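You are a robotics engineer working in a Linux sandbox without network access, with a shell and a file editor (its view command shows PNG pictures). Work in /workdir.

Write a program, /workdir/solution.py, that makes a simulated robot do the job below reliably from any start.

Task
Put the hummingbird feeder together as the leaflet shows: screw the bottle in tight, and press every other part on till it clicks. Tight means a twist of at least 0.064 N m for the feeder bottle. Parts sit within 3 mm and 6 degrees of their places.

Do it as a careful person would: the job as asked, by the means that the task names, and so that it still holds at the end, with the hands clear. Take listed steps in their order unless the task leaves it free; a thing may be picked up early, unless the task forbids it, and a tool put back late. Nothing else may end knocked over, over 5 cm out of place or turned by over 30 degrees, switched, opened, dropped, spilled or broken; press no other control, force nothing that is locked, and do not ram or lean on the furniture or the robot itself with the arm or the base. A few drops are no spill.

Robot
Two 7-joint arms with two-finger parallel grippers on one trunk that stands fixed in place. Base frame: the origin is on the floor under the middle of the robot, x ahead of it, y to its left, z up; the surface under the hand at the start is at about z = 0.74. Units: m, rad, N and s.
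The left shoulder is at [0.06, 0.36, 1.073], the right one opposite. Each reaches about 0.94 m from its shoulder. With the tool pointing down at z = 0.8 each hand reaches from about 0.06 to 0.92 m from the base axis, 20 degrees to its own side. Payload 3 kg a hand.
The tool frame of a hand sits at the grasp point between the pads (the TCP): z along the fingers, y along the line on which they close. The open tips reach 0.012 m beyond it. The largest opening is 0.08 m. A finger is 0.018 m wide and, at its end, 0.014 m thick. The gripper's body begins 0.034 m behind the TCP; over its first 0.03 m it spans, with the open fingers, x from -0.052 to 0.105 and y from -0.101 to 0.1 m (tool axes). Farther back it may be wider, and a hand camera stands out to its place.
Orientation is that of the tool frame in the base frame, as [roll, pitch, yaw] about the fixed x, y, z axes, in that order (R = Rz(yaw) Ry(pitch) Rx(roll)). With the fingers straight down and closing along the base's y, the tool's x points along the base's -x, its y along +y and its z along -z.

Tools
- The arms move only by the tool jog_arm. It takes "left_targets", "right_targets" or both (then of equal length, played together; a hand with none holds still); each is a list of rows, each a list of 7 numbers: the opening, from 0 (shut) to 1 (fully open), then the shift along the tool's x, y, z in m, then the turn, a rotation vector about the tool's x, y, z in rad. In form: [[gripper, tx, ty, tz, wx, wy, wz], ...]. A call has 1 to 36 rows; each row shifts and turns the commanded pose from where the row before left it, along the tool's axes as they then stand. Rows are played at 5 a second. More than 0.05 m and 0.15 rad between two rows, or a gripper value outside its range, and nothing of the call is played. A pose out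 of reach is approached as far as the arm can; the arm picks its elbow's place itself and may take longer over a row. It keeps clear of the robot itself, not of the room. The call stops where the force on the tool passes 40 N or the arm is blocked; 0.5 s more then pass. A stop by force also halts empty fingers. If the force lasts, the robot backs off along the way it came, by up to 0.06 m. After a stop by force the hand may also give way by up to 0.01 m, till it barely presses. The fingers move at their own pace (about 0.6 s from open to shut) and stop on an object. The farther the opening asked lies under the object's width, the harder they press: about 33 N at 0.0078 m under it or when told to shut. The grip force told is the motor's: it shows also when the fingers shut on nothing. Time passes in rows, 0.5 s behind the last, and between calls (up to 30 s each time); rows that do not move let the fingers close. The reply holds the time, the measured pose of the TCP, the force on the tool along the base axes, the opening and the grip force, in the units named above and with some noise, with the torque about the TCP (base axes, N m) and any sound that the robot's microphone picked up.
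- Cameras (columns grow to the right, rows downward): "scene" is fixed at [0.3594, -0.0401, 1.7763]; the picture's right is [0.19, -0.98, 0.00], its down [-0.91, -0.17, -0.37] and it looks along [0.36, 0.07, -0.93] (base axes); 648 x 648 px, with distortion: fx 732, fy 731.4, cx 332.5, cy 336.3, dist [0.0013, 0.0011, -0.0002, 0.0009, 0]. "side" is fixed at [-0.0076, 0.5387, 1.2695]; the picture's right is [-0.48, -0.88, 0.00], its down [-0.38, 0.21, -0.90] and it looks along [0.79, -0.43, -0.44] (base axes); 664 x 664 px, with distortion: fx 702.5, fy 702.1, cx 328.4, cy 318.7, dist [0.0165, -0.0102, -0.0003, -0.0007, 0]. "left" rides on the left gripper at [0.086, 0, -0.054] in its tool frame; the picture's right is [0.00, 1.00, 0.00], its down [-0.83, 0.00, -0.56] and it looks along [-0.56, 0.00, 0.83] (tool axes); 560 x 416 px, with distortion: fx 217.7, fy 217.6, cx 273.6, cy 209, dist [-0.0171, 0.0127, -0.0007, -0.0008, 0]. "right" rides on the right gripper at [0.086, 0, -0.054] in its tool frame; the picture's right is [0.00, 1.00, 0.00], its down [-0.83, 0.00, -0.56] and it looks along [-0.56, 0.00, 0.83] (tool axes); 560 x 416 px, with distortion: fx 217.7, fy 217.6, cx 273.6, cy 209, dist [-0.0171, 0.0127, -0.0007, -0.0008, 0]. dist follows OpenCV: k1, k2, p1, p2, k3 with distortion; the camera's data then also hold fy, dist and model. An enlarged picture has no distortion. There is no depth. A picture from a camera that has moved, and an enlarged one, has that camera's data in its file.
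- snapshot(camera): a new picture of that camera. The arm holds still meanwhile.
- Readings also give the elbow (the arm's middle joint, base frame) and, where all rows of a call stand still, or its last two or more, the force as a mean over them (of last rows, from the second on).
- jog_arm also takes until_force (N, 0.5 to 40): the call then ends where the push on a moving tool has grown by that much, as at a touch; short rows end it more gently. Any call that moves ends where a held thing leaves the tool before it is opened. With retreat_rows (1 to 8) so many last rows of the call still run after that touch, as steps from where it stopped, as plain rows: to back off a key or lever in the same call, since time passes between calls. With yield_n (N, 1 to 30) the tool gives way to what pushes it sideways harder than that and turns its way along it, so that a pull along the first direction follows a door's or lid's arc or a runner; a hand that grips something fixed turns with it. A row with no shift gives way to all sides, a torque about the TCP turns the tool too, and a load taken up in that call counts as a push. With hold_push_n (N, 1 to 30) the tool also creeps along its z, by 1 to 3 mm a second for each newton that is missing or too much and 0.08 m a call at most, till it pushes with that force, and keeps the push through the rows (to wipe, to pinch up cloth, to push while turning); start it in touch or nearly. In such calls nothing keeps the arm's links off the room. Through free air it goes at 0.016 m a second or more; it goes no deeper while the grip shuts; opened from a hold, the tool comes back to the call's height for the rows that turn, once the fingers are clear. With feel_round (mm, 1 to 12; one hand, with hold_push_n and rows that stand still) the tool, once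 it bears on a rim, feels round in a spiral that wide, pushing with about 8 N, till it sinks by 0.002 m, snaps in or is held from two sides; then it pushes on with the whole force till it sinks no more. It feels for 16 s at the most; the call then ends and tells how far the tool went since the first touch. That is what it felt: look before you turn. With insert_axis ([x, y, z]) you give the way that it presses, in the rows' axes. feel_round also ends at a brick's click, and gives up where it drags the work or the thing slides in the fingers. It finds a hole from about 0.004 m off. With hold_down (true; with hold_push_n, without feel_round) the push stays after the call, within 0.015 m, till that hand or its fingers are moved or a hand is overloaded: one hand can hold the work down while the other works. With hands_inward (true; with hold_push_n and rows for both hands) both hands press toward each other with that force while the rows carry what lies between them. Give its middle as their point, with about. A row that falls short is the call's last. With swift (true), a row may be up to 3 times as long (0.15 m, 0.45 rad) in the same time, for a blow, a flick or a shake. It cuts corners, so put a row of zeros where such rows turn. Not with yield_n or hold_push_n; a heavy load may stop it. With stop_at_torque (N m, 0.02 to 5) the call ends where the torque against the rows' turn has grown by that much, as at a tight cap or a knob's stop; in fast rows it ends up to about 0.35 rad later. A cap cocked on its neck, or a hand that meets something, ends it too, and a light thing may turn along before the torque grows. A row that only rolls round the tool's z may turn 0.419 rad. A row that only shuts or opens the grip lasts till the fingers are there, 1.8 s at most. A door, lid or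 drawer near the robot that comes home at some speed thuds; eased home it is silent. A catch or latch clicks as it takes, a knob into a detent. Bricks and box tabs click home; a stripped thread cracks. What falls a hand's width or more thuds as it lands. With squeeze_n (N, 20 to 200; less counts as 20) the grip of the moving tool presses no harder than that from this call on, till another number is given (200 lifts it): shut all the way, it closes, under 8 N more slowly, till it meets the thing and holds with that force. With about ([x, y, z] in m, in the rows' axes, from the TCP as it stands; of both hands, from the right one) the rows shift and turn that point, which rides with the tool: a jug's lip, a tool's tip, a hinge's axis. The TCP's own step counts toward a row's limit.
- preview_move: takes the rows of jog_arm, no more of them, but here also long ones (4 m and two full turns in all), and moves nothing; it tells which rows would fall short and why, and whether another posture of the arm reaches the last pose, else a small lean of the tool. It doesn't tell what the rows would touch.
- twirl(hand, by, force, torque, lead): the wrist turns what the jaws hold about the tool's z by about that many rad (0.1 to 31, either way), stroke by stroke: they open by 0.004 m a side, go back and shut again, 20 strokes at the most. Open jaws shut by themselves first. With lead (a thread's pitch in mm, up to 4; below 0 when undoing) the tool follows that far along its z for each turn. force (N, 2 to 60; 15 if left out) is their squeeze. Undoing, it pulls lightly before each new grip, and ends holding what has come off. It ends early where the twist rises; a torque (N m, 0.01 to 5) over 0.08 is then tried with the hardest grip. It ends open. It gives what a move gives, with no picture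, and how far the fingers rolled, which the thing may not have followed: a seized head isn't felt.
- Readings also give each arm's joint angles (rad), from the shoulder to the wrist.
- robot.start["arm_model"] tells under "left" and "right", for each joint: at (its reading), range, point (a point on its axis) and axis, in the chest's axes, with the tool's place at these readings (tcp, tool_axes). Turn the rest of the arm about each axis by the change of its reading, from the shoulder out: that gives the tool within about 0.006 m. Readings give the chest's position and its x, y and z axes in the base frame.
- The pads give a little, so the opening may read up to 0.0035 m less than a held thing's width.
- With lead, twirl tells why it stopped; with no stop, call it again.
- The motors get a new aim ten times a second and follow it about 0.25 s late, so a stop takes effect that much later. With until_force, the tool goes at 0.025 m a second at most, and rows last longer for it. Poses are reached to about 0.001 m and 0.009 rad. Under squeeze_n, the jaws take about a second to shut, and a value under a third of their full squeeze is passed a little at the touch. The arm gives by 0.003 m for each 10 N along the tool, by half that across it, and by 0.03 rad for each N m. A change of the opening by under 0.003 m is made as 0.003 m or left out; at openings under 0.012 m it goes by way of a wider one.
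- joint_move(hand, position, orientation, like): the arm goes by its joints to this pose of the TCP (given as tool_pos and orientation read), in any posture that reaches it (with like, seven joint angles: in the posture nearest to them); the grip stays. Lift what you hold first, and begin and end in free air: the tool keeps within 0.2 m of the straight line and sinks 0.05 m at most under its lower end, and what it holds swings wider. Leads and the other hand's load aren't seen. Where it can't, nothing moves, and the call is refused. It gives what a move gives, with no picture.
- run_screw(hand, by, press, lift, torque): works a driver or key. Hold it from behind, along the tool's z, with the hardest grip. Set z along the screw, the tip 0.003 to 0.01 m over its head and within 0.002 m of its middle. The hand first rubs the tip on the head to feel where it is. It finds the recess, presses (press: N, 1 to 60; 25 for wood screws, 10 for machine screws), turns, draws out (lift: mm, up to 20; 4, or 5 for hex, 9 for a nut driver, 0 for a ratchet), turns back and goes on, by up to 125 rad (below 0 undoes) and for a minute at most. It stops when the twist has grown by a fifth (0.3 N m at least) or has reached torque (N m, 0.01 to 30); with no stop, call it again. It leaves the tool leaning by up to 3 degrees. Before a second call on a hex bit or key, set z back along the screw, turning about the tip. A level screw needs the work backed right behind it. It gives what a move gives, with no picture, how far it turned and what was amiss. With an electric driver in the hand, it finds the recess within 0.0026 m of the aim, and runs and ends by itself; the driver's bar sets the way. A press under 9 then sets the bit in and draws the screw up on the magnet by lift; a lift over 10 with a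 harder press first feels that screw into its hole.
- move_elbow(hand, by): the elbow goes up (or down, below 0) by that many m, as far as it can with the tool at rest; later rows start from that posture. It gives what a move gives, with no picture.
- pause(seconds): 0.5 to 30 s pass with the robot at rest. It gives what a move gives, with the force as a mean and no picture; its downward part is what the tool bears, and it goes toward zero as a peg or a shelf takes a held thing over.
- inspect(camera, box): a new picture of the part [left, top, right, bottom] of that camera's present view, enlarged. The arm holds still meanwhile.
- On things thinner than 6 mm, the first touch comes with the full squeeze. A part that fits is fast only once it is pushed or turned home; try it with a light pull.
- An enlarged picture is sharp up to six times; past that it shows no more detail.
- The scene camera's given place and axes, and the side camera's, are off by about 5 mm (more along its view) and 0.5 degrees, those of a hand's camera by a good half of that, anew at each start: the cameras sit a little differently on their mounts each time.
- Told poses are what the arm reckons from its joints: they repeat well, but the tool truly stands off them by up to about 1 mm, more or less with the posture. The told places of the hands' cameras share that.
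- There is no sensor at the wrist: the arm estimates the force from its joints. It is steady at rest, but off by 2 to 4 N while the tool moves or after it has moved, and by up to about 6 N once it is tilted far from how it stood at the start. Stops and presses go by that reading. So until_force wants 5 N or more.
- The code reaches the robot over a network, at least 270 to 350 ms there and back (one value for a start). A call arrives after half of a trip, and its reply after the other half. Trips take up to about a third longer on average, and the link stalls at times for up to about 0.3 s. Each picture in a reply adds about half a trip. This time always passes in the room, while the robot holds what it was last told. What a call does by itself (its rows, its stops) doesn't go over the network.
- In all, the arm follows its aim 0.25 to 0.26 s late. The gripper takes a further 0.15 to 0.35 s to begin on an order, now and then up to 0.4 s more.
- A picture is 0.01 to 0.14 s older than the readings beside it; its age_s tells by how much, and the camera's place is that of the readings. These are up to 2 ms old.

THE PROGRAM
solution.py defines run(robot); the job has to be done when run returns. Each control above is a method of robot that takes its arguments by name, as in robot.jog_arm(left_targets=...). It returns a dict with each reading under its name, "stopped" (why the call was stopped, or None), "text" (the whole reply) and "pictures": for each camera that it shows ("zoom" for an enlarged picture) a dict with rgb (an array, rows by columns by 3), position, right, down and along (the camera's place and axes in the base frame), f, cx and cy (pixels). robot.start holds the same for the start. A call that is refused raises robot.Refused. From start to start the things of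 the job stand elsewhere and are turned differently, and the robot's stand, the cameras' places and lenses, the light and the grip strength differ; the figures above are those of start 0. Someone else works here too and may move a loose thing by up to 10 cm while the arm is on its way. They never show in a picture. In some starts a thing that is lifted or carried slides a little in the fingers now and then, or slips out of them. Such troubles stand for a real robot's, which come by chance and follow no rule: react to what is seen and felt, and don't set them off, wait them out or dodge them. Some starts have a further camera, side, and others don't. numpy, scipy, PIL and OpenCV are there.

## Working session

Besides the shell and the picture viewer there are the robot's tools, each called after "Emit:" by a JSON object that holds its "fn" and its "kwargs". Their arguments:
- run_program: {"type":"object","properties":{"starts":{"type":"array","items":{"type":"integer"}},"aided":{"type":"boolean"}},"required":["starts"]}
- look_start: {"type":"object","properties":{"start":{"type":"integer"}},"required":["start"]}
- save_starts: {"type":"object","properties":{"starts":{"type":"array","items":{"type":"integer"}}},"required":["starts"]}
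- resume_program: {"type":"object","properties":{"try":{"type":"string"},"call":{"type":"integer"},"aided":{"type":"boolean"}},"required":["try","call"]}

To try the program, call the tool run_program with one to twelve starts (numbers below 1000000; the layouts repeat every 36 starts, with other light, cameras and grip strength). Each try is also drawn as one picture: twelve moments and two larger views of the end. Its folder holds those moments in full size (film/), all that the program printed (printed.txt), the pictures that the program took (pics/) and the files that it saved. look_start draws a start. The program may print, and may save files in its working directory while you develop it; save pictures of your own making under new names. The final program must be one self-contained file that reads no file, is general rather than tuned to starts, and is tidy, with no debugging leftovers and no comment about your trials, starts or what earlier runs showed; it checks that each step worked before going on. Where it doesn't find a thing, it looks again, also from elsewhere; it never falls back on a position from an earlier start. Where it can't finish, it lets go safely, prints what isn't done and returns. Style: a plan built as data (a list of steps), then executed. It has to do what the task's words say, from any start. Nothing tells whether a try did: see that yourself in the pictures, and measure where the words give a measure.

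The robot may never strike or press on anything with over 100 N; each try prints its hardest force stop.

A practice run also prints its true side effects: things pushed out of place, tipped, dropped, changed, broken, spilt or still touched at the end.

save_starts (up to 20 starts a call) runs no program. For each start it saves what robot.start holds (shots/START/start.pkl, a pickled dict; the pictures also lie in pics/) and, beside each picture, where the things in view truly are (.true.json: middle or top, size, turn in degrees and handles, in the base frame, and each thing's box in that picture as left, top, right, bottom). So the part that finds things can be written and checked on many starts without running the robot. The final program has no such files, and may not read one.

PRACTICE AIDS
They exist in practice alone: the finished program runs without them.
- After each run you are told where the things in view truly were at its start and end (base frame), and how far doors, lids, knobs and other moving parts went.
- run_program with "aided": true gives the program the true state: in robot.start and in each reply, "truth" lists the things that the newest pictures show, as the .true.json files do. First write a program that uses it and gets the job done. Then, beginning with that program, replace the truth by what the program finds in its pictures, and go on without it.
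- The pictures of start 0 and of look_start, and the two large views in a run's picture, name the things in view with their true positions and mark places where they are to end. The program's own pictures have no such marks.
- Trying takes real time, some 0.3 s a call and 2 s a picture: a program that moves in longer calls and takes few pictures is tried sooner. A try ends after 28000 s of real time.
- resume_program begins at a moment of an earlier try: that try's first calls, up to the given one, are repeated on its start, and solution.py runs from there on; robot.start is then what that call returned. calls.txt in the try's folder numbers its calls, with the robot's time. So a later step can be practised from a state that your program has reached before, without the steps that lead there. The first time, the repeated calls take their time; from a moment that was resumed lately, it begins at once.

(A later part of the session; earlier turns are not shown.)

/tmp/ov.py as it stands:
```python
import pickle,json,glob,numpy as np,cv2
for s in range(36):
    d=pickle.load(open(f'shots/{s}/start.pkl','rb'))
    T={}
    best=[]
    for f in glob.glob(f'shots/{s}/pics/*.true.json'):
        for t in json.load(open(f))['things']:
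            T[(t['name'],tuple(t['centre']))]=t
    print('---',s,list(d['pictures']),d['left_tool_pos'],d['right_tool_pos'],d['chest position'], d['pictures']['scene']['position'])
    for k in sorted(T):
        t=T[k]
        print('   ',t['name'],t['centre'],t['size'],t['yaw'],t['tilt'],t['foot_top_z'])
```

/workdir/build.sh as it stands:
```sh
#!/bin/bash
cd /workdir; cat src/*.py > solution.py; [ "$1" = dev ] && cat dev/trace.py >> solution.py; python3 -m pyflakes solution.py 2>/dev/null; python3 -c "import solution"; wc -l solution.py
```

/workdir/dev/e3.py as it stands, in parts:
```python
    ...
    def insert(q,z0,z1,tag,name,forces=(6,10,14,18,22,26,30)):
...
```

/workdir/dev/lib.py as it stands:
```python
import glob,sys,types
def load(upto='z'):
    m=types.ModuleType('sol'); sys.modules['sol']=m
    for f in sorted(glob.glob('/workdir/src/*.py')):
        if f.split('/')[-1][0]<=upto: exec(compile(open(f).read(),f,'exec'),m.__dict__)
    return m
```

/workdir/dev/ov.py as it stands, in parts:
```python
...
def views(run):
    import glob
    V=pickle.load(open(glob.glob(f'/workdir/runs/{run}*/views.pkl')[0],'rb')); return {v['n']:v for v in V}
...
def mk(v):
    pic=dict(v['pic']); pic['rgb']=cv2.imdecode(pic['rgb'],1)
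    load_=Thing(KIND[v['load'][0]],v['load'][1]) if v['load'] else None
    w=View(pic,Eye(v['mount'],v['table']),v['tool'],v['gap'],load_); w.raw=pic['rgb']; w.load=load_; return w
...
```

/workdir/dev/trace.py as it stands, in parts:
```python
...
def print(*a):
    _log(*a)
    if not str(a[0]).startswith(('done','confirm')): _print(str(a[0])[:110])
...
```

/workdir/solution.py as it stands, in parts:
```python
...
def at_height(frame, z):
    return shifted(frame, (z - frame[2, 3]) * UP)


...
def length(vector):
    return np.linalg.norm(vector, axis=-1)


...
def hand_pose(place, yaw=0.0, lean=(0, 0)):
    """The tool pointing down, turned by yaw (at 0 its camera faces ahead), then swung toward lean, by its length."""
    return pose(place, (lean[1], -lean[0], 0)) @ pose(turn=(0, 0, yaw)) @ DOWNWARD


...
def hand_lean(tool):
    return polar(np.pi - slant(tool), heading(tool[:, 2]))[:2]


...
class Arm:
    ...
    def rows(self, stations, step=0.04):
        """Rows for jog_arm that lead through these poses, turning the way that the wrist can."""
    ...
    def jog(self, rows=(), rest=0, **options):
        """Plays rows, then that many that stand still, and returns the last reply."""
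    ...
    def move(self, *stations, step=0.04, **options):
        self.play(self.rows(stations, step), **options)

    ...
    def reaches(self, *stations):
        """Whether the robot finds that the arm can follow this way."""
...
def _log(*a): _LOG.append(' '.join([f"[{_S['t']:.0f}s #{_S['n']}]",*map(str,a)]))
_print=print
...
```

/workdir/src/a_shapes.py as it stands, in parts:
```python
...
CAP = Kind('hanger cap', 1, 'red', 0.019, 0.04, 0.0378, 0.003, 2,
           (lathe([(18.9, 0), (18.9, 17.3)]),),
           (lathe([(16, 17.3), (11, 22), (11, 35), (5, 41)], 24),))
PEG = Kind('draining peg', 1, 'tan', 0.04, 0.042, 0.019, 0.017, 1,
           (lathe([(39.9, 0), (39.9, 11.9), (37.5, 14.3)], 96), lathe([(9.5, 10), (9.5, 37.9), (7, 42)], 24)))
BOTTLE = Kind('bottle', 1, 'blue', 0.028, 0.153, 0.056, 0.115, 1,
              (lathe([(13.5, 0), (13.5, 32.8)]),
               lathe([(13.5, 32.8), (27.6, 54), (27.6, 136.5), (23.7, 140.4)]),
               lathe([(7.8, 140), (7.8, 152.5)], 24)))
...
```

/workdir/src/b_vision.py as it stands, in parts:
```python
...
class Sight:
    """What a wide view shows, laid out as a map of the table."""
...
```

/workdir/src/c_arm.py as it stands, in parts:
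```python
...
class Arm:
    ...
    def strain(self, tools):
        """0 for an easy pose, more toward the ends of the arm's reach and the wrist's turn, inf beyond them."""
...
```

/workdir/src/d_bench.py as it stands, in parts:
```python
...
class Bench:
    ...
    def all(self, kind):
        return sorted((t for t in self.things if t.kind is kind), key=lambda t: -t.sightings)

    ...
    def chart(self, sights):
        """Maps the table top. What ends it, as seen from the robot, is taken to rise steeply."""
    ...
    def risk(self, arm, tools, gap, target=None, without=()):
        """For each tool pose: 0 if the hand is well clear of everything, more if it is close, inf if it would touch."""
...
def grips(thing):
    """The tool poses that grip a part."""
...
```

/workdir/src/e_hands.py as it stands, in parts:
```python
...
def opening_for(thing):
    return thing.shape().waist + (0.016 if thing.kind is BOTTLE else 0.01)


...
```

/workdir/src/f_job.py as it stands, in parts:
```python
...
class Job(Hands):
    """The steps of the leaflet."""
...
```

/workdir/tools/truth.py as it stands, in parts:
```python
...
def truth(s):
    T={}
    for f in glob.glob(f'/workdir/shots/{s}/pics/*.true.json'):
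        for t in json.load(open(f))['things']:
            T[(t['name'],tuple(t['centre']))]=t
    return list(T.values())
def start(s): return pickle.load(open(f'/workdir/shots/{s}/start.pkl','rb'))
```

Emit:
{"fn": "run_program", "kwargs": {"starts": [9,10,1,13,14,15,16,17], "aided": true}}

```text
start 9: the program ran to its end; ended at 687 s after 361 calls; force stops 0; side effects: none; picture: runs/023_start9/film.png
truly, at the start (base frame, m): nectar dish middle [0.558, -0.418, 0.761], turned -139.0 degrees; feeder cover middle [0.774, -0.32, 0.752], turned -63.0 degrees; feeder flower middle [0.588, -0.208, 0.749], turned -89.0 degrees; bee guard middle [0.346, -0.473, 0.748], turned -18.0 degrees; feeder flower middle [0.695, -0.215, 0.749], turned -77.0 degrees; bee guard middle [0.662, -0.537, 0.748], turned 128.0 degrees; feeder flower middle [0.868, -0.09, 0.749], turned 79.0 degrees; bee guard middle [0.362, -0.42, 0.748], turned -92.0 degrees; feeder flower middle [0.725, -0.115, 0.749], turned -67.0 degrees; bee guard middle [0.322, -0.59, 0.748], turned -169.0 degrees; feeder bottle middle [0.442, -0.588, 0.768], turned 110.0 degrees; hanger cap middle [0.359, -0.68, 0.76], turned 62.0 degrees; draining peg middle [0.53, -0.656, 0.761], turned -153.0 degrees
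truly, at the end (base frame, m): nectar dish middle [0.559, -0.422, 0.761], turned 169.0 degrees; feeder cover middle [0.559, -0.422, 0.77], turned -9.0 degrees; feeder flower middle [0.609, -0.429, 0.776], turned -156.0 degrees; bee guard middle [0.51, -0.414, 0.787], turned -10.0 degrees; feeder flower middle [0.567, -0.372, 0.776], turned 134.0 degrees; bee guard middle [0.609, -0.429, 0.787], turned 172.0 degrees; feeder flower middle [0.552, -0.471, 0.776], turned 136.0 degrees; bee guard middle [0.552, -0.471, 0.787], turned -130.0 degrees; feeder flower middle [0.51, -0.414, 0.776], turned -83.0 degrees; bee guard middle [0.567, -0.372, 0.787], turned 48.0 degrees; feeder bottle middle [0.559, -0.422, 0.843], turned -161.0 degrees; hanger cap middle [0.559, -0.422, 0.929], turned 175.0 degrees; draining peg middle [0.53, -0.656, 0.761], turned -153.0 degrees; leaflet middle [0.784, -0.675, 0.873], turned -135.0 degrees
the feeder is together

start 10: the program ran to its end; ended at 929 s after 482 calls; force stops 0; side effects: none; picture: runs/023_start10/film.png
truly, at the start (base frame, m): nectar dish middle [0.722, -0.119, 0.761], turned -90.0 degrees; feeder cover middle [0.783, 0.113, 0.752], turned -74.0 degrees; feeder flower middle [0.554, -0.037, 0.749], turned 41.0 degrees; bee guard middle [0.55, -0.101, 0.748], turned 17.0 degrees; feeder flower middle [0.859, -0.086, 0.749], turned -27.0 degrees; bee guard middle [0.874, -0.181, 0.748], turned 92.0 degrees; feeder flower middle [0.635, 0.248, 0.749], turned -14.0 degrees; bee guard middle [0.763, -0.522, 0.748], turned 100.0 degrees; feeder flower middle [0.617, 0.186, 0.749], turned 74.0 degrees; bee guard middle [0.822, -0.246, 0.748], turned 84.0 degrees; feeder bottle middle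 [0.706, -0.522, 0.768], turned 20.0 degrees; hanger cap middle [0.63, -0.406, 0.76], turned -45.0 degrees; draining peg middle [0.772, -0.329, 0.761], turned -90.0 degrees
truly, at the end (base frame, m): nectar dish middle [0.656, -0.031, 0.761], turned -144.0 degrees; feeder cover middle [0.656, -0.031, 0.77], turned 126.0 degrees; feeder flower middle [0.685, -0.072, 0.776], turned -54.0 degrees; bee guard middle [0.697, -0.002, 0.787], turned 6.0 degrees; feeder flower middle [0.616, -0.06, 0.776], turned -54.0 degrees; bee guard middle [0.627, 0.01, 0.787], turned 6.0 degrees; feeder flower middle [0.697, -0.002, 0.776], turned -54.0 degrees; bee guard middle [0.616, -0.06, 0.787], turned 66.0 degrees; feeder flower middle [0.627, 0.01, 0.776], turned 90.0 degrees; bee guard middle [0.685, -0.072, 0.787], turned -54.0 degrees; feeder bottle middle [0.656, -0.031, 0.843], turned -125.0 degrees; hanger cap middle [0.656, -0.031, 0.929], turned -145.0 degrees; draining peg middle [0.772, -0.328, 0.761], turned -90.0 degrees
the feeder is together

start 1: the program ran to its end; ended at 880 s after 455 calls; force stops 0; side effects: none; picture: runs/023_start1/film.png
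truly, at the start (base frame, m): nectar dish middle [0.738, 0.075, 0.761], turned -89.0 degrees; feeder cover middle [0.746, 0.402, 0.752], turned 110.0 degrees; feeder flower middle [0.583, -0.05, 0.749], turned 123.0 degrees; bee guard middle [0.526, 0.114, 0.748], turned 0.0 degrees; feeder flower middle [0.563, 0.074, 0.749], turned 89.0 degrees; bee guard middle [0.631, -0.227, 0.748], turned 99.0 degrees; feeder flower middle [0.585, 0.279, 0.749], turned -15.0 degrees; bee guard middle [0.729, -0.078, 0.748], turned -42.0 degrees; feeder flower middle [0.564, 0.475, 0.749], turned 120.0 degrees; bee guard middle [0.572, -0.182, 0.748], turned 35.0 degrees; feeder bottle middle [0.702, -0.345, 0.768], turned 116.0 degrees; hanger cap middle [0.626, -0.283, 0.76], turned -146.0 degrees; draining peg middle [0.772, -0.179, 0.761], turned -90.0 degrees
truly, at the end (base frame, m): nectar dish middle [0.639, 0.005, 0.761], turned -147.0 degrees; feeder cover middle [0.639, 0.005, 0.77], turned 33.0 degrees; feeder flower middle [0.666, -0.037, 0.776], turned 90.0 degrees; bee guard middle [0.611, 0.047, 0.787], turned -57.0 degrees; feeder flower middle [0.68, 0.032, 0.776], turned -55.0 degrees; bee guard middle [0.597, -0.023, 0.787], turned 61.0 degrees; feeder flower middle [0.611, 0.047, 0.776], turned -132.0 degrees; bee guard middle [0.666, -0.037, 0.787], turned -57.0 degrees; feeder flower middle [0.597, -0.023, 0.776], turned 15.0 degrees; bee guard middle [0.68, 0.032, 0.787], turned 62.0 degrees; feeder bottle middle [0.639, 0.005, 0.843], turned -117.0 degrees; hanger cap middle [0.639, 0.005, 0.929], turned -158.0 degrees; draining peg middle [0.772, -0.179, 0.761], turned -90.0 degrees
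setback (press flower 4 on): the flower slipped out of the fingers
setback (press bee guard 3 on): the bee guard slipped out of the fingers
the feeder is together

start 13: the program ran to its end; ended at 771 s after 400 calls; force stops 0; side effects: none; picture: runs/023_start13/film.png
truly, at the start (base frame, m): nectar dish middle [0.787, 0.014, 0.761], turned -3.0 degrees; feeder cover middle [0.762, 0.216, 0.752], turned -90.0 degrees; feeder flower middle [0.778, 0.376, 0.749], turned 141.0 degrees; bee guard middle [0.606, -0.343, 0.748], turned -40.0 degrees; feeder flower middle [0.633, 0.118, 0.749], turned -151.0 degrees; bee guard middle [0.617, -0.04, 0.748], turned 78.0 degrees; feeder flower middle [0.623, 0.333, 0.749], turned -73.0 degrees; bee guard middle [0.647, -0.098, 0.748], turned 142.0 degrees; feeder flower middle [0.663, 0.419, 0.749], turned -144.0 degrees; bee guard middle [0.63, -0.145, 0.748], turned 95.0 degrees; feeder bottle middle [0.761, -0.24, 0.768], turned 140.0 degrees; hanger cap middle [0.763, -0.407, 0.76], turned -6.0 degrees; draining peg middle [0.714, -0.304, 0.761], turned -57.0 degrees
truly, at the end (base frame, m): nectar dish middle [0.625, 0.078, 0.761], turned -59.0 degrees; feeder cover middle [0.625, 0.078, 0.77], turned -58.0 degrees; feeder flower middle [0.651, 0.036, 0.776], turned 83.0 degrees; bee guard middle [0.582, 0.052, 0.787], turned 1.0 degrees; feeder flower middle [0.667, 0.105, 0.776], turned 85.0 degrees; bee guard middle [0.598, 0.121, 0.787], turned 4.0 degrees; feeder flower middle [0.582, 0.052, 0.776], turned 154.0 degrees; bee guard middle [0.651, 0.036, 0.787], turned 2.0 degrees; feeder flower middle [0.598, 0.121, 0.776], turned -135.0 degrees; bee guard middle [0.667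, 0.105, 0.787], turned 121.0 degrees; feeder bottle middle [0.625, 0.078, 0.843], turned -130.0 degrees; hanger cap middle [0.625, 0.078, 0.929], turned 28.0 degrees; draining peg middle [0.715, -0.304, 0.761], turned -57.0 degrees
the feeder is together

start 14: the program ran to its end; ended at 771 s after 388 calls; force stops 0; side effects: none; picture: runs/023_start14/film.png
truly, at the start (base frame, m): nectar dish middle [0.704, 0.183, 0.761], turned 179.0 degrees; feeder cover middle [0.749, 0.489, 0.752], turned -103.0 degrees; feeder flower middle [0.758, 0.345, 0.749], turned 139.0 degrees; bee guard middle [0.784, 0.016, 0.748], turned -50.0 degrees; feeder flower middle [0.589, 0.332, 0.749], turned 5.0 degrees; bee guard middle [0.67, 0.028, 0.748], turned 127.0 degrees; feeder flower middle [0.549, 0.392, 0.749], turned 148.0 degrees; bee guard middle [0.73, -0.025, 0.748], turned -23.0 degrees; feeder flower middle [0.582, 0.472, 0.749], turned 115.0 degrees; bee guard middle [0.809, -0.187, 0.748], turned 160.0 degrees; feeder bottle middle [0.711, -0.144, 0.768], turned -63.0 degrees; hanger cap middle [0.565, -0.123, 0.76], turned -55.0 degrees; draining peg middle [0.802, -0.1, 0.761], turned -92.0 degrees
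truly, at the end (base frame, m): nectar dish middle [0.636, 0.057, 0.761], turned 156.0 degrees; feeder cover middle [0.636, 0.057, 0.77], turned 156.0 degrees; feeder flower middle [0.682, 0.037, 0.776], turned -98.0 degrees; bee guard middle [0.616, 0.011, 0.787], turned -84.0 degrees; feeder flower middle [0.656, 0.103, 0.776], turned -95.0 degrees; bee guard middle [0.682, 0.037, 0.787], turned -144.0 degrees; feeder flower middle [0.616, 0.011, 0.776], turned -25.0 degrees; bee guard middle [0.59, 0.077, 0.787], turned -23.0 degrees; feeder flower middle [0.59, 0.077, 0.776], turned -170.0 degrees; bee guard middle [0.656, 0.103, 0.787], turned 97.0 degrees; feeder bottle middle [0.636, 0.057, 0.843], turned -85.0 degrees; hanger cap middle [0.636, 0.057, 0.929], turned -22.0 degrees
the feeder is together

start 15: the program ran to its end; ended at 767 s after 405 calls; force stops 1, the hardest at 42 N; side effects: none; picture: runs/023_start15/film.png
truly, at the start (base frame, m): nectar dish middle [0.754, -0.047, 0.761], turned -91.0 degrees; feeder cover middle [0.745, 0.181, 0.752], turned 23.0 degrees; feeder flower middle [0.581, 0.288, 0.749], turned -5.0 degrees; bee guard middle [0.916, -0.258, 0.748], turned 131.0 degrees; feeder flower middle [0.591, 0.005, 0.749], turned 143.0 degrees; bee guard middle [0.706, -0.186, 0.748], turned 9.0 degrees; feeder flower middle [0.648, 0.423, 0.749], turned -139.0 degrees; bee guard middle [0.69, -0.318, 0.748], turned -171.0 degrees; feeder flower middle [0.662, 0.318, 0.749], turned 33.0 degrees; bee guard middle [0.848, -0.243, 0.748], turned 111.0 degrees; feeder bottle middle [0.596, -0.202, 0.768], turned 107.0 degrees; hanger cap middle [0.718, -0.473, 0.76], turned 162.0 degrees; draining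 peg middle [0.772, -0.229, 0.761], turned -90.0 degrees
truly, at the end (base frame, m): nectar dish middle [0.662, -0.024, 0.761], turned -149.0 degrees; feeder cover middle [0.662, -0.024, 0.77], turned -149.0 degrees; feeder flower middle [0.636, 0.019, 0.776], turned 14.0 degrees; bee guard middle [0.619, -0.049, 0.787], turned 1.0 degrees; feeder flower middle [0.688, -0.066, 0.776], turned 12.0 degrees; bee guard middle [0.688, -0.066, 0.787], turned -60.0 degrees; feeder flower middle [0.619, -0.049, 0.776], turned 89.0 degrees; bee guard middle [0.705, 0.002, 0.787], turned 121.0 degrees; feeder flower middle [0.705, 0.002, 0.776], turned 17.0 degrees; bee guard middle [0.636, 0.019, 0.787], turned 62.0 degrees; feeder bottle middle [0.662, -0.024, 0.843], turned -119.0 degrees; hanger cap middle [0.662, -0.024, 0.929], turned -151.0 degrees; draining peg middle [0.772, -0.229, 0.761], turned -90.0 degrees
the feeder is together

start 16: the program ran to its end; ended at 845 s after 449 calls; force stops 0; side effects: none; picture: runs/023_start16/film.png
truly, at the start (base frame, m): nectar dish middle [0.722, -0.119, 0.761], turned -90.0 degrees; feeder cover middle [0.806, 0.128, 0.752], turned 81.0 degrees; feeder flower middle [0.55, -0.143, 0.749], turned -18.0 degrees; bee guard middle [0.855, -0.209, 0.748], turned 41.0 degrees; feeder flower middle [0.704, 0.306, 0.749], turned 94.0 degrees; bee guard middle [0.574, -0.367, 0.748], turned 85.0 degrees; feeder flower middle [0.647, 0.187, 0.749], turned -141.0 degrees; bee guard middle [0.716, -0.435, 0.748], turned -29.0 degrees; feeder flower middle [0.64, 0.117, 0.749], turned -14.0 degrees; bee guard middle [0.628, -0.267, 0.748], turned -51.0 degrees; feeder bottle middle [0.565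, -0.323, 0.768], turned 143.0 degrees; hanger cap middle [0.534, -0.44, 0.76], turned 27.0 degrees; draining peg middle [0.772, -0.329, 0.761], turned -90.0 degrees
truly, at the end (base frame, m): nectar dish middle [0.658, -0.044, 0.761], turned -145.0 degrees; feeder cover middle [0.658, -0.044, 0.77], turned -53.0 degrees; feeder flower middle [0.628, -0.004, 0.776], turned -125.0 degrees; bee guard middle [0.628, -0.004, 0.787], turned 7.0 degrees; feeder flower middle [0.618, -0.074, 0.776], turned -57.0 degrees; bee guard middle [0.618, -0.074, 0.787], turned 1.0 degrees; feeder flower middle [0.698, -0.013, 0.776], turned 161.0 degrees; bee guard middle [0.698, -0.013, 0.787], turned 6.0 degrees; feeder flower middle [0.688, -0.084, 0.776], turned -129.0 degrees; bee guard middle [0.688, -0.084, 0.787], turned -113.0 degrees; feeder bottle middle [0.658, -0.044, 0.843], turned -126.0 degrees; hanger cap middle [0.658, -0.044, 0.929], turned -55.0 degrees; draining peg middle [0.773, -0.328, 0.761], turned -90.0 degrees
setback (press bee guard 4 on): the bottle slipped out of the fingers
setback (press bee guard 4 on): the bee guard slipped out of the fingers
setback (press bee guard 4 on): the bee guard slipped out of the fingers
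setback (press the hanger cap on): the hanger cap slipped out of the fingers
the feeder is together

start 17: the program ran to its end; ended at 506 s after 279 calls; force stops 0; side effects: none; picture: runs/023_start17/film.png
truly, at the start (base frame, m): nectar dish middle [0.781, -0.118, 0.761], turned 93.0 degrees; feeder cover middle [0.696, 0.143, 0.752], turned -158.0 degrees; feeder flower middle [0.609, -0.283, 0.749], turned 129.0 degrees; bee guard middle [0.598, -0.354, 0.748], turned -151.0 degrees; feeder flower middle [0.564, 0.13, 0.749], turned -179.0 degrees; bee guard middle [0.596, -0.185, 0.748], turned -128.0 degrees; feeder flower middle [0.551, 0.234, 0.749], turned -97.0 degrees; bee guard middle [0.647, -0.168, 0.748], turned 66.0 degrees; feeder flower middle [0.63, -0.015, 0.749], turned 158.0 degrees; bee guard middle [0.885, -0.392, 0.748], turned -55.0 degrees; feeder bottle middle [0.637, -0.437, 0.768], turned 170.0 degrees; hanger cap middle [0.946, -0.39, 0.76], turned 21.0 degrees; draining peg middle [0.772, -0.329, 0.761], turned -90.0 degrees
truly, at the end (base frame, m): nectar dish middle [0.641, -0.043, 0.761], turned 92.0 degrees; feeder cover middle [0.641, -0.043, 0.77], turned -178.0 degrees; feeder flower middle [0.643, -0.092, 0.776], turned 137.0 degrees; bee guard middle [0.591, -0.045, 0.787], turned -58.0 degrees; feeder flower middle [0.591, -0.045, 0.776], turned -140.0 degrees; bee guard middle [0.639, 0.007, 0.787], turned -57.0 degrees; feeder flower middle [0.639, 0.007, 0.776], turned -143.0 degrees; bee guard middle [0.691, -0.041, 0.787], turned 2.0 degrees; feeder flower middle [0.691, -0.041, 0.776], turned 148.0 degrees; bee guard middle [0.643, -0.092, 0.787], turned 62.0 degrees;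 feeder bottle middle [0.637, -0.437, 0.768], turned 170.0 degrees; hanger cap middle [0.946, -0.39, 0.76], turned 21.0 degrees; draining peg middle [0.772, -0.329, 0.761], turned -90.0 degrees
setback (lay the hanger cap ready): the hanger cap is out of reach
setback (lay the hanger cap ready): the hanger cap is out of reach
setback (lay the hanger cap ready): the hanger cap is out of reach
setback (lay the hanger cap ready): the hanger cap is out of reach
setback (lay the hanger cap ready): the hanger cap is out of reach
setback (lay the hanger cap ready): the hanger cap is out of reach
not done: lay the hanger cap ready; stand the bottle on the draining peg; set the bottle into the dish; screw
```

```bash
cd /workdir && cat dev/t_reach.py; cat tools/truth.py | head -30; grep -n "force on the tool\|42" runs/023_start15/log.txt | grep -v "until_force': 6\|until_force': 10" | head -20
```

```text
import sys,types; sys.path.insert(0,'/workdir/dev')
from ov import *
np.set_printoptions(precision=2,suppress=True,linewidth=200)
run=sys.argv[1]; st=int(run.split('start')[1])%36
V=views(run); R=types.SimpleNamespace(start=pickle.load(open(f'/workdir/shots/{st}/start.pkl','rb')))
job=Job(R); job.bench.chart([Sight(mk(v)) for v in list(V.values())[:6]])
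b=job.bench; b.things=[t for t in b.things if t.kind in (BOTTLE,CAP,PEG)]
t=b.all(BOTTLE)[0]; arm=job.arms[1]; g=grips(t); print(t.xy,np.degrees(heading(-t.pose[:,2])))
s=arm.strain(g); r=b.risk(arm,g,opening_for(t),t)
print('strain ok',np.isfinite(s).sum(),'risk ok',np.isfinite(r).sum(),'both',np.isfinite(s+r).sum())
print(s.reshape(3,2,5,7)[:,1]); print(r.reshape(3,2,5,7)[:,1])
import pickle,json,glob,numpy as np
def truth(s):
    T={}
    for f in glob.glob(f'/workdir/shots/{s}/pics/*.true.json'):
        for t in json.load(open(f))['things']:
            T[(t['name'],tuple(t['centre']))]=t
    return list(T.values())
def start(s): return pickle.load(open(f'/workdir/shots/{s}/start.pkl','rb'))
5:[28s #14]    flower [0.648 0.425] 4
50:[204s #106]    jog left {'until_force': 37} [0.6536, -0.0301, 0.7797] f [-0.6, 0.8, 5.2] tz -0.04 gap 0.043 the force on the tool passed its limit at 42  ['heard: snap']
77:[256s #139]   saw dish [ 0.6542 -0.0297] yaw -1.0 0.94 err=[ 0.2 -0.7] z=[0.74, 0.782] tilt=0
80:[263s #142]   touched at [ 1.6 -0.9  1.2]
99:[301s #164]  pick left flower [0.6475 0.4225]
100:[306s #167]   saw flower [0.6492 0.4226] yaw 76.5 0.99 err=[ 1.2 -0.4] z=[0.74, 0.758] tilt=0
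150:[422s #230]   holds 0.0166 at [ 1.8764  0.0048 14.7813] lean 7 spin -0.94
151:[425s #232]   touch from [ 0.7 -0.1 24.9]
153:[429s #233]   touched at [ 0.  -0.2  0.2]
199:[549s #302]   holds 0.055 at [109.8767   0.0172  43.8242] lean 20 spin -2.27
234:[643s #342]    jog right {'hold_push_n': 11} [0.658, -0.028, 0.898] f [-4.2, -3.4, 10.2] tz -0.02 gap 0.0557  
270:[742s #394]    heldfit 0.84
271:[742s #394]    heldfit 0.84
272:[742s #394]    heldfit 0.83
273:[742s #394]    heldfit 0.83
274:[742s #394]    heldfit 0.84
275:[742s #394]    heldfit 0.84
276:[742s #394]   in hand: shift [ 1.8  0.3 -1.6] turn [ 0. -1. -0.] err=[ 2.  -1.4] z=[0.95, 0.991] tilt=0
277:[742s #394]   saw dish [ 0.6613 -0.0246] yaw 30.7 0.89 err=[ 0.3 -0.6] z=[0.74, 0.782] tilt=0
288:[767s #405] end; real 688 elbow -0.4171 242
```

View /workdir/shots/17/pics/000_scene.png

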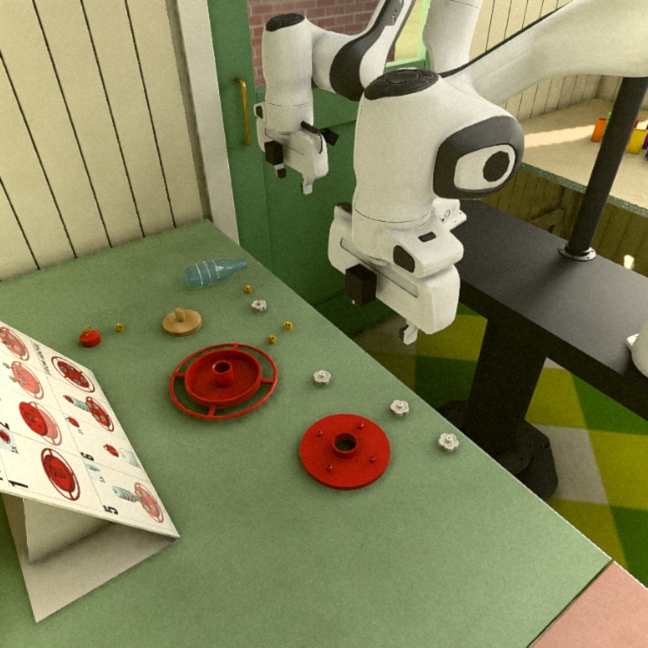

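```bash
cd /workdir && cat > dev/t_reach2.py <<'E'
import sys,types; sys.path.insert(0,'/workdir/dev')
from ov import *
np.set_printoptions(precision=2,suppress=True,linewidth=200)
run=sys.argv[1]; st=int(run.split('start')[1])%36
V=views(run); R=types.SimpleNamespace(start=pickle.load(open(f'/workdir/shots/{st}/start.pkl','rb')))
job=Job(R); job.bench.chart([Sight(mk(v)) for v in list(V.values())[:6]])
b=job.bench; b.things=[t for t in b.things if t.kind in (BOTTLE,CAP,PEG)]
t=b.all(CAP)[0]; arm=job.arms[1]; g=grips(t); print(t.xy)
s=arm.strain(g); r=b.risk(arm,g,opening_for(t),t)
print('strain ok',np.isfinite(s).sum(),'risk ok',np.isfinite(r).sum(),'both',np.isfinite(s+r).sum())
print(s.reshape(24,-1)); print(r.reshape(24,-1))
E
python3 dev/t_reach2.py 023_start17; python3 - <<'E'
import sys; sys.path.insert(0,'/workdir/tools')
from truth import *
for s in range(36):
    T=truth(s)
    d=lambda t:min(np.hypot(t['centre'][0]-0.06,t['centre'][1]-y) for y in(.36,-.36))
    far=sorted([(round(d(t),3),t['name'][-6:],t['centre'][:2]) for t in T if any(k in t['name'] for k in('dish','feeder','guard','cap'))],reverse=True)[:2]
    print(s,far,[t['centre'] for t in T if 'leaf' in t['name']])
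E
```

```text
[ 0.96 -0.39]
strain ok 0 risk ok 112 both 0
[[inf inf inf inf inf inf inf inf inf inf]
 [inf inf inf inf inf inf inf inf inf inf]
 [inf inf inf inf inf inf inf inf inf inf]
 [inf inf inf inf inf inf inf inf inf inf]
 [inf inf inf inf inf inf inf inf inf inf]
 [inf inf inf inf inf inf inf inf inf inf]
 [inf inf inf inf inf inf inf inf inf inf]
 [inf inf inf inf inf inf inf inf inf inf]
 [inf inf inf inf inf inf inf inf inf inf]
 [inf inf inf inf inf inf inf inf inf inf]
 [inf inf inf inf inf inf inf inf inf inf]
 [inf inf inf inf inf inf inf inf inf inf]
 [inf inf inf inf inf inf inf inf inf inf]
 [inf inf inf inf inf inf inf inf inf inf]
 [inf inf inf inf inf inf inf inf inf inf]
 [inf inf inf inf inf inf inf inf inf inf]
 [inf inf inf inf inf inf inf inf inf inf]
 [inf inf inf inf inf inf inf inf inf inf]
 [inf inf inf inf inf inf inf inf inf inf]
 [inf inf inf inf inf inf inf inf inf inf]
 [inf inf inf inf inf inf inf inf inf inf]
 [inf inf inf inf inf inf inf inf inf inf]
 [inf inf inf inf inf inf inf inf inf inf]
 [inf inf inf inf inf inf inf inf inf inf]]
[[1.05  inf 1.05  inf 0.45  inf 1.05  inf  inf  inf]
 [0.   0.   0.   0.45 0.45  inf 1.05  inf  inf  inf]
 [0.   0.   0.   0.45 0.45  inf 1.05  inf  inf  inf]
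 [0.   0.   0.   0.45 0.45  inf 1.05  inf  inf  inf]
 [0.   0.   0.   0.45 0.45  inf 1.05  inf  inf  inf]
 [0.   0.   0.   0.45 0.45 1.05 1.05  inf  inf  inf]
 [0.   0.   0.   0.45 0.45  inf 1.05  inf  inf  inf]
 [0.45 1.05 0.15  inf 0.45  inf 1.05  inf  inf  inf]
 [ inf  inf  inf  inf 1.05  inf 1.05  inf  inf  inf]
 [ inf  inf  inf  inf  inf  inf  inf  inf  inf  inf]
 [ inf  inf  inf  inf  inf  inf  inf  inf  inf  inf]
 [ inf  inf  inf  inf  inf  inf  inf 1.05 1.05 1.05]
 [1.05 1.05  inf 0.45  inf 1.05  inf 1.05 1.05 1.05]
 [0.15 0.   0.15 0.45 0.45 1.05  inf 0.45 1.05 1.05]
 [ inf 1.05  inf 0.45  inf 1.05  inf 0.45 1.05 1.05]
 [ inf  inf  inf 0.45  inf 1.05  inf 0.45 1.05 1.05]
 [ inf  inf  inf 1.05  inf 1.05  inf 0.45 1.05 1.05]
 [ inf 1.05  inf 0.45  inf 1.05  inf 1.05 1.05 1.05]
 [0.15 0.   0.15 0.45 0.45 1.05  inf 1.05 1.05 1.05]
 [0.45 0.15 1.05 0.45  inf 1.05  inf 1.05 1.05 1.05]
 [ inf  inf  inf 1.05  inf 1.05  inf 1.05 1.05 1.05]
 [ inf  inf  inf  inf  inf  inf  inf  inf  inf 1.05]
 [ inf  inf  inf  inf  inf  inf  inf  inf  inf  inf]
 [ inf  inf  inf  inf  inf  inf  inf  inf  inf  inf]]
0 [(np.float64(0.829), 'bottle', [0.88, -0.237]), (np.float64(0.809), ' guard', [0.817, -0.076])] []
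1 [(np.float64(0.735), 'r dish', [0.738, 0.075]), (np.float64(0.726), ' guard', [0.729, -0.078])] []
2 [(np.float64(0.77), 'flower', [0.823, 0.467]), (np.float64(0.763), ' guard', [0.822, -0.314])] []
3 [(np.float64(0.783), 'r dish', [0.761, -0.012]), (np.float64(0.779), ' cover', [0.834, 0.27])] []
4 [(np.float64(0.818), 'bottle', [0.867, -0.227]), (np.float64(0.809), ' cover', [0.82, 0.083])] []
5 [(np.float64(0.801), 'flower', [0.81, -0.08]), (np.float64(0.78), ' cover', [0.839, -0.317])] []
6 [(np.float64(0.738), 'r dish', [0.736, -0.063]), (np.float64(0.731), 'bottle', [0.79, -0.329])] []
7 [(np.float64(0.726), 'r dish', [0.755, 0.149]), (np.float64(0.701), ' cover', [0.761, 0.374])] []
8 [(np.float64(0.851), ' cover', [0.907, 0.275]), (np.float64(0.811), 'er cap', [0.855, -0.2])] []
9 [(np.float64(0.852), 'flower', [0.868, -0.09]), (np.float64(0.715), ' cover', [0.774, -0.32])] []
10 [(np.float64(0.845), 'flower', [0.859, -0.086]), (np.float64(0.833), ' guard', [0.874, -0.181])] []
11 [(np.float64(0.803), ' guard', [0.848, -0.205]), (np.float64(0.746), ' guard', [0.797, -0.246])] []
12 [(np.float64(0.792), ' cover', [0.852, -0.345]), (np.float64(0.718), 'flower', [0.724, -0.088])] []
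13 [(np.float64(0.805), 'r dish', [0.787, 0.014]), (np.float64(0.718), 'flower', [0.778, 0.376])] []
14 [(np.float64(0.802), ' guard', [0.784, 0.016]), (np.float64(0.769), ' guard', [0.809, -0.187])] []
15 [(np.float64(0.862), ' guard', [0.916, -0.258]), (np.float64(0.797), ' guard', [0.848, -0.243])] []
16 [(np.float64(0.809), ' guard', [0.855, -0.209]), (np.float64(0.781), ' cover', [0.806, 0.128])] []
17 [(np.float64(0.887), 'er cap', [0.946, -0.39]), (np.float64(0.826), ' guard', [0.885, -0.392])] []
18 [(np.float64(0.853), ' guard', [0.878, -0.119]), (np.float64(0.823), ' guard', [0.874, -0.24])] []
19 [(np.float64(0.841), ' cover', [0.886, 0.204]), (np.float64(0.751), 'r dish', [0.748, -0.059])] []
20 [(np.float64(0.765), 'flower', [0.794, 0.145]), (np.float64(0.734), 'r dish', [0.703, -0.005])] []
21 [(np.float64(0.786), 'er cap', [0.846, -0.351]), (np.float64(0.765), 'r dish', [0.749, -0.027])] []
22 [(np.float64(0.799), ' cover', [0.85, 0.24]), (np.float64(0.797), 'r dish', [0.776, -0.01])] []
23 [(np.float64(0.849), 'flower', [0.836, 0.016]), (np.float64(0.795), ' cover', [0.855, 0.336])] []
24 [(np.float64(0.841), 'flower', [0.824, -0.008]), (np.float64(0.713), ' guard', [0.75, -0.539])] []
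25 [(np.float64(0.802), ' cover', [0.861, 0.404]), (np.float64(0.758), 'r dish', [0.769, 0.093])] []
26 [(np.float64(0.804), 'er cap', [0.86, -0.282]), (np.float64(0.772), 'r dish', [0.769, -0.054])] []
27 [(np.float64(0.765), 'r dish', [0.754, 0.037]), (np.float64(0.749), 'er cap', [0.805, -0.281])] [[1.004, 0.068, 0.873]]
28 [(np.float64(0.872), ' guard', [0.929, -0.29]), (np.float64(0.788), 'bottle', [0.813, -0.128])] []
29 [(np.float64(0.837), ' guard', [0.864, -0.129]), (np.float64(0.78), 'er cap', [0.827, -0.217])] []
30 [(np.float64(0.873), ' guard', [0.884, 0.073]), (np.float64(0.748), 'bottle', [0.734, -0.035])] []
31 [(np.float64(0.858), ' guard', [0.901, -0.191]), (np.float64(0.774), 'r dish', [0.758, 0.025])] []
32 [(np.float64(0.772), 'r dish', [0.784, 0.092]), (np.float64(0.726), ' guard', [0.781, -0.274])] []
33 [(np.float64(0.834), ' guard', [0.89, -0.283]), (np.float64(0.751), ' guard', [0.802, -0.244])] []
34 [(np.float64(0.776), 'r dish', [0.784, 0.08]), (np.float64(0.77), ' guard', [0.828, -0.309])] []
35 [(np.float64(0.83), ' guard', [0.89, -0.353]), (np.float64(0.769), 'r dish', [0.781, 0.093])] [[1.044, 0.081, 0.873]]
```

View /workdir/runs/023_start17/map.png

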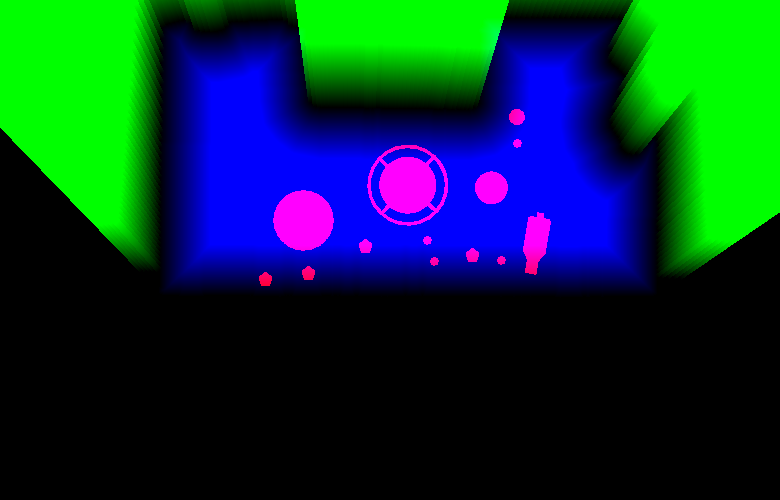

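```bash
cd /workdir && cat > dev/e12.py <<'E'

def stretch_of(arm,t):
    axis=t[:3,2]; w=t[:3,3]-0.207*axis-arm.shoulder; al=w@axis
    return np.hypot(length(w-al*axis)-0.088,al)
def make_plan():
    def exp(job):
        arm=job.arms[1]; _print(arm.shoulder)
        for yaw,sg in ((0,1),(np.pi,1)):
          for tilt in (28,35,42,50,58):
            t=np.radians(tilt)
            res=[]
            for r in (0.86,0.87,0.88,0.89,0.9):
                g=hand_pose((0.06+r,-0.39,0.76),yaw+(0.3 if yaw else 0),(t,0))
                res.append((r,round(stretch_of(arm,g),3),int(arm.reaches(at_height(g,0.86),g))))
            _log(yaw,tilt,res)
        for tilt in (35,45):
            t=np.radians(tilt)
            g=hand_pose((0.06+0.82,-0.39,0.85),0,(t,0)); arm.move(g)
            for r in (0.88,0.89,0.9,0.91,0.92,0.93):
                g=hand_pose((0.06+r,-0.39,0.85),0,(t,0))
                rep=arm.jog(arm.rows([g],0.01),2)
                _log(tilt,r,round(stretch_of(arm,g),3),round(stretch_of(arm,arm.tool),3),arm.tool[:3,3],hand_lean(arm.tool),rep['right_joint angles'],rep['right_ft_force'])
    return [('exp', exp),('away',Job.clear_hands)]
E
./build.sh dev; cat dev/e12.py >> solution.py
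```

```text
1663 solution.py
```

Emit:
{"fn": "run_program", "kwargs": {"starts": [17], "aided": true}}

```text
start 17: the program ran to its end; ended at 47 s after 66 calls; force stops 0; side effects: none; picture: runs/024_start17/film.png
truly, at the start (base frame, m): nectar dish middle [0.781, -0.118, 0.761], turned 93.0 degrees; feeder cover middle [0.696, 0.143, 0.752], turned -158.0 degrees; feeder flower middle [0.609, -0.283, 0.749], turned 129.0 degrees; bee guard middle [0.598, -0.354, 0.748], turned -151.0 degrees; feeder flower middle [0.564, 0.13, 0.749], turned -179.0 degrees; bee guard middle [0.596, -0.185, 0.748], turned -128.0 degrees; feeder flower middle [0.551, 0.234, 0.749], turned -97.0 degrees; bee guard middle [0.647, -0.168, 0.748], turned 66.0 degrees; feeder flower middle [0.63, -0.015, 0.749], turned 158.0 degrees; bee guard middle [0.885, -0.392, 0.748], turned -55.0 degrees; feeder bottle middle [0.637, -0.437, 0.768], turned 170.0 degrees; hanger cap middle [0.946, -0.39, 0.76], turned 21.0 degrees; draining peg middle [0.772, -0.329, 0.761], turned -90.0 degrees
truly, at the end (base frame, m): nectar dish middle [0.781, -0.118, 0.761], turned 93.0 degrees; feeder cover middle [0.696, 0.143, 0.752], turned -158.0 degrees; feeder flower middle [0.609, -0.283, 0.749], turned 129.0 degrees; bee guard middle [0.598, -0.354, 0.748], turned -151.0 degrees; feeder flower middle [0.564, 0.13, 0.749], turned -179.0 degrees; bee guard middle [0.596, -0.185, 0.748], turned -128.0 degrees; feeder flower middle [0.551, 0.234, 0.749], turned -97.0 degrees; bee guard middle [0.647, -0.168, 0.748], turned 66.0 degrees; feeder flower middle [0.63, -0.015, 0.749], turned 158.0 degrees; bee guard middle [0.885, -0.392, 0.748], turned -55.0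 degrees; feeder bottle middle [0.637, -0.437, 0.768], turned 170.0 degrees; hanger cap middle [0.946, -0.39, 0.76], turned 21.0 degrees; draining peg middle [0.772, -0.329, 0.761], turned -90.0 degrees
[ 0.0602 -0.3602  1.0732]
the feeder is together
```

```bash
cd /workdir && sed 's/np.float64//g' runs/024_start17/log.txt | awk '!/preview/ || n++<6' | cut -c1-260
```

```text
[0s #3]    preview right hand would fall short: row 16 (row 16: the arm is stretched; short by 0.023 m and 0.0 rad; no clear posture reaches the last
[0s #4]    preview right hand would fall short: row 14, 15, 16 (row 14: the arm is stretched; short by 0.025 m and 0.0 rad; no clear posture reaches 
[0s #5]    preview right hand would fall short: row 13, 14, 15, 16 (row 13: the arm is stretched; short by 0.012 m and 0.017 rad; no clear posture re
[0s #5] 0 28 [(0.86, (0.707), 1), (0.87, (0.716), 1), (0.88, (0.726), 0), (0.89, (0.736), 0), (0.9, (0.746), 0)]
[0s #9]    preview right hand would fall short: row 16 (row 16: the arm is stretched; short by 0.024 m and 0.0 rad; no clear posture reaches the last
[0s #10]    preview right hand would fall short: row 15, 16 (row 15: the arm is stretched; short by 0.034 m and 0.0 rad; no clear posture reaches the 
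[0s #10] 0 35 [(0.86, (0.697), 1), (0.87, (0.707), 1), (0.88, (0.716), 1), (0.89, (0.726), 0), (0.9, (0.736), 0)]
[0s #15]    preview right hand would fall short: row 16 (row 16: the arm is stretched; short by 0.034 m and 0.0 rad; no clear posture reaches the last
[0s #15] 0 42 [(0.86, (0.692), 1), (0.87, (0.701), 1), (0.88, (0.711), 1), (0.89, (0.72), 1), (0.9, (0.73), 0)]
[0s #20] 0 50 [(0.86, (0.691), 1), (0.87, (0.7), 1), (0.88, (0.71), 1), (0.89, (0.719), 1), (0.9, (0.728), 0)]
[0s #25] 0 58 [(0.86, (0.696), 1), (0.87, (0.705), 1), (0.88, (0.714), 1), (0.89, (0.724), 0), (0.9, (0.733), 0)]
[0s #30] 3.141592653589793 28 [(0.86, (0.707), 1), (0.87, (0.716), 1), (0.88, (0.726), 0), (0.89, (0.736), 0), (0.9, (0.746), 0)]
[0s #35] 3.141592653589793 35 [(0.86, (0.697), 1), (0.87, (0.707), 1), (0.88, (0.716), 1), (0.89, (0.726), 0), (0.9, (0.736), 0)]
[0s #40] 3.141592653589793 42 [(0.86, (0.692), 1), (0.87, (0.701), 1), (0.88, (0.711), 1), (0.89, (0.72), 1), (0.9, (0.73), 0)]
[0s #45] 3.141592653589793 50 [(0.86, (0.691), 1), (0.87, (0.7), 1), (0.88, (0.71), 1), (0.89, (0.719), 1), (0.9, (0.728), 0)]
[0s #50] 3.141592653589793 58 [(0.86, (0.696), 1), (0.87, (0.705), 1), (0.88, (0.714), 1), (0.89, (0.724), 0), (0.9, (0.733), 0)]
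[21s #52] 35 0.88 0.697 0.698 [ 0.941  -0.39    0.8506] [0.613  0.0005] [-0.065, 1.197, 0.051, 0.956, -0.031, 0.377, -0.037] [-0.2, 0.4, 0.8]
[23s #53] 35 0.89 0.707 0.707 [ 0.9495 -0.39    0.8491] [0.613  0.0005] [-0.061, 1.262, 0.051, 0.84, -0.031, 0.431, -0.038] [0.3, 0.8, 0.8]
[24s #54] 35 0.9 0.717 0.717 [ 0.9598 -0.3901  0.8502] [0.611  0.0014] [-0.054, 1.374, 0.051, 0.628, -0.03, 0.531, -0.042] [0.7, -0.1, 1.1]
[25s #55]    jog right {} [0.9612, -0.3895, 0.8511] f [0.5, 0.9, 1.2] tz 0.0 gap 0.0799  [' of reach, approached as far as the arm can: row 1 (row 1: the arm is stretched; short by 0.004 m and 0.0 rad)']
[25s #55] 35 0.91 0.727 0.718 [ 0.9612 -0.3895  0.8511] [0.613  0.0005] [-0.052, 1.405, 0.051, 0.569, -0.028, 0.557, -0.042] [0.5, 0.9, 1.2]
[26s #56]    jog right {} [0.9611, -0.3893, 0.8504] f [0.6, 0.6, 1.0] tz 0.03 gap 0.0799  [' of reach, approached as far as the arm can: row 1 (row 1: the arm is stretched; short by 0.009 m and 0.0 rad)']
[26s #56] 35 0.92 0.737 0.718 [ 0.9611 -0.3893  0.8504] [0.613  0.0005] [-0.052, 1.405, 0.051, 0.571, -0.028, 0.557, -0.042] [0.6, 0.6, 1.0]
[28s #57]    jog right {} [0.9611, -0.3893, 0.8505] f [0.5, 0.7, 0.8] tz 0.03 gap 0.0799  ['t of reach, approached as far as the arm can: row 1 (row 1: the arm is stretched; short by 0.01 m and 0.0 rad)']
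[28s #57] 35 0.93 0.747 0.718 [ 0.9611 -0.3893  0.8505] [0.613  0.0005] [-0.052, 1.405, 0.051, 0.571, -0.028, 0.557, -0.042] [0.5, 0.7, 0.8]
[32s #59] 45 0.88 0.686 0.686 [ 0.9405 -0.3897  0.8501] [0.789 0.003] [-0.077, 1.187, 0.066, 1.077, -0.037, 0.093, -0.044] [-0.4, 0.1, 1.0]
[34s #60] 45 0.89 0.696 0.696 [ 0.9502 -0.3898  0.8497] [0.783  0.0021] [-0.073, 1.239, 0.066, 0.976, -0.037, 0.145, -0.045] [0.5, -1.1, 1.3]
[35s #61] 45 0.9 0.706 0.705 [ 0.959  -0.3906  0.8501] [0.783  0.0021] [-0.072, 1.293, 0.068, 0.871, -0.035, 0.195, -0.049] [1.3, -0.9, 1.0]
[37s #62] 45 0.91 0.715 0.716 [ 0.9703 -0.3897  0.8502] [ 0.785 -0.005] [-0.056, 1.4, 0.056, 0.668, -0.033, 0.288, -0.035] [0.5, -0.4, 1.1]
[38s #63]    jog right {} [0.9736, -0.39, 0.85] f [-0.6, 0.0, 1.7] tz 0.1 gap 0.0799  [' of reach, approached as far as the arm can: row 1 (row 1: the arm is stretched; short by 0.006 m and 0.0 rad)']
[38s #63] 45 0.92 0.725 0.719 [ 0.9736 -0.39    0.85  ] [ 0.789  -0.0027] [-0.054, 1.478, 0.063, 0.529, -0.031, 0.349, -0.051] [-0.6, 0.0, 1.7]
[39s #64]    jog right {} [0.9736, -0.3901, 0.8497] f [-0.5, -0.2, 1.6] tz 0.12 gap 0.0799  [' of reach, approached as far as the arm can: row 1 (row 1: the arm is stretched; short by 0.008 m and 0.0 rad)']
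[39s #64] 45 0.93 0.735 0.719 [ 0.9736 -0.3901  0.8497] [ 0.787  -0.0027] [-0.054, 1.478, 0.063, 0.529, -0.031, 0.349, -0.051] [-0.5, -0.2, 1.6]
[39s #64] done: exp
[46s #66] done: away
[46s #66] the feeder is together
[46s #66] end; real 31 elbow -0.3801 58
```

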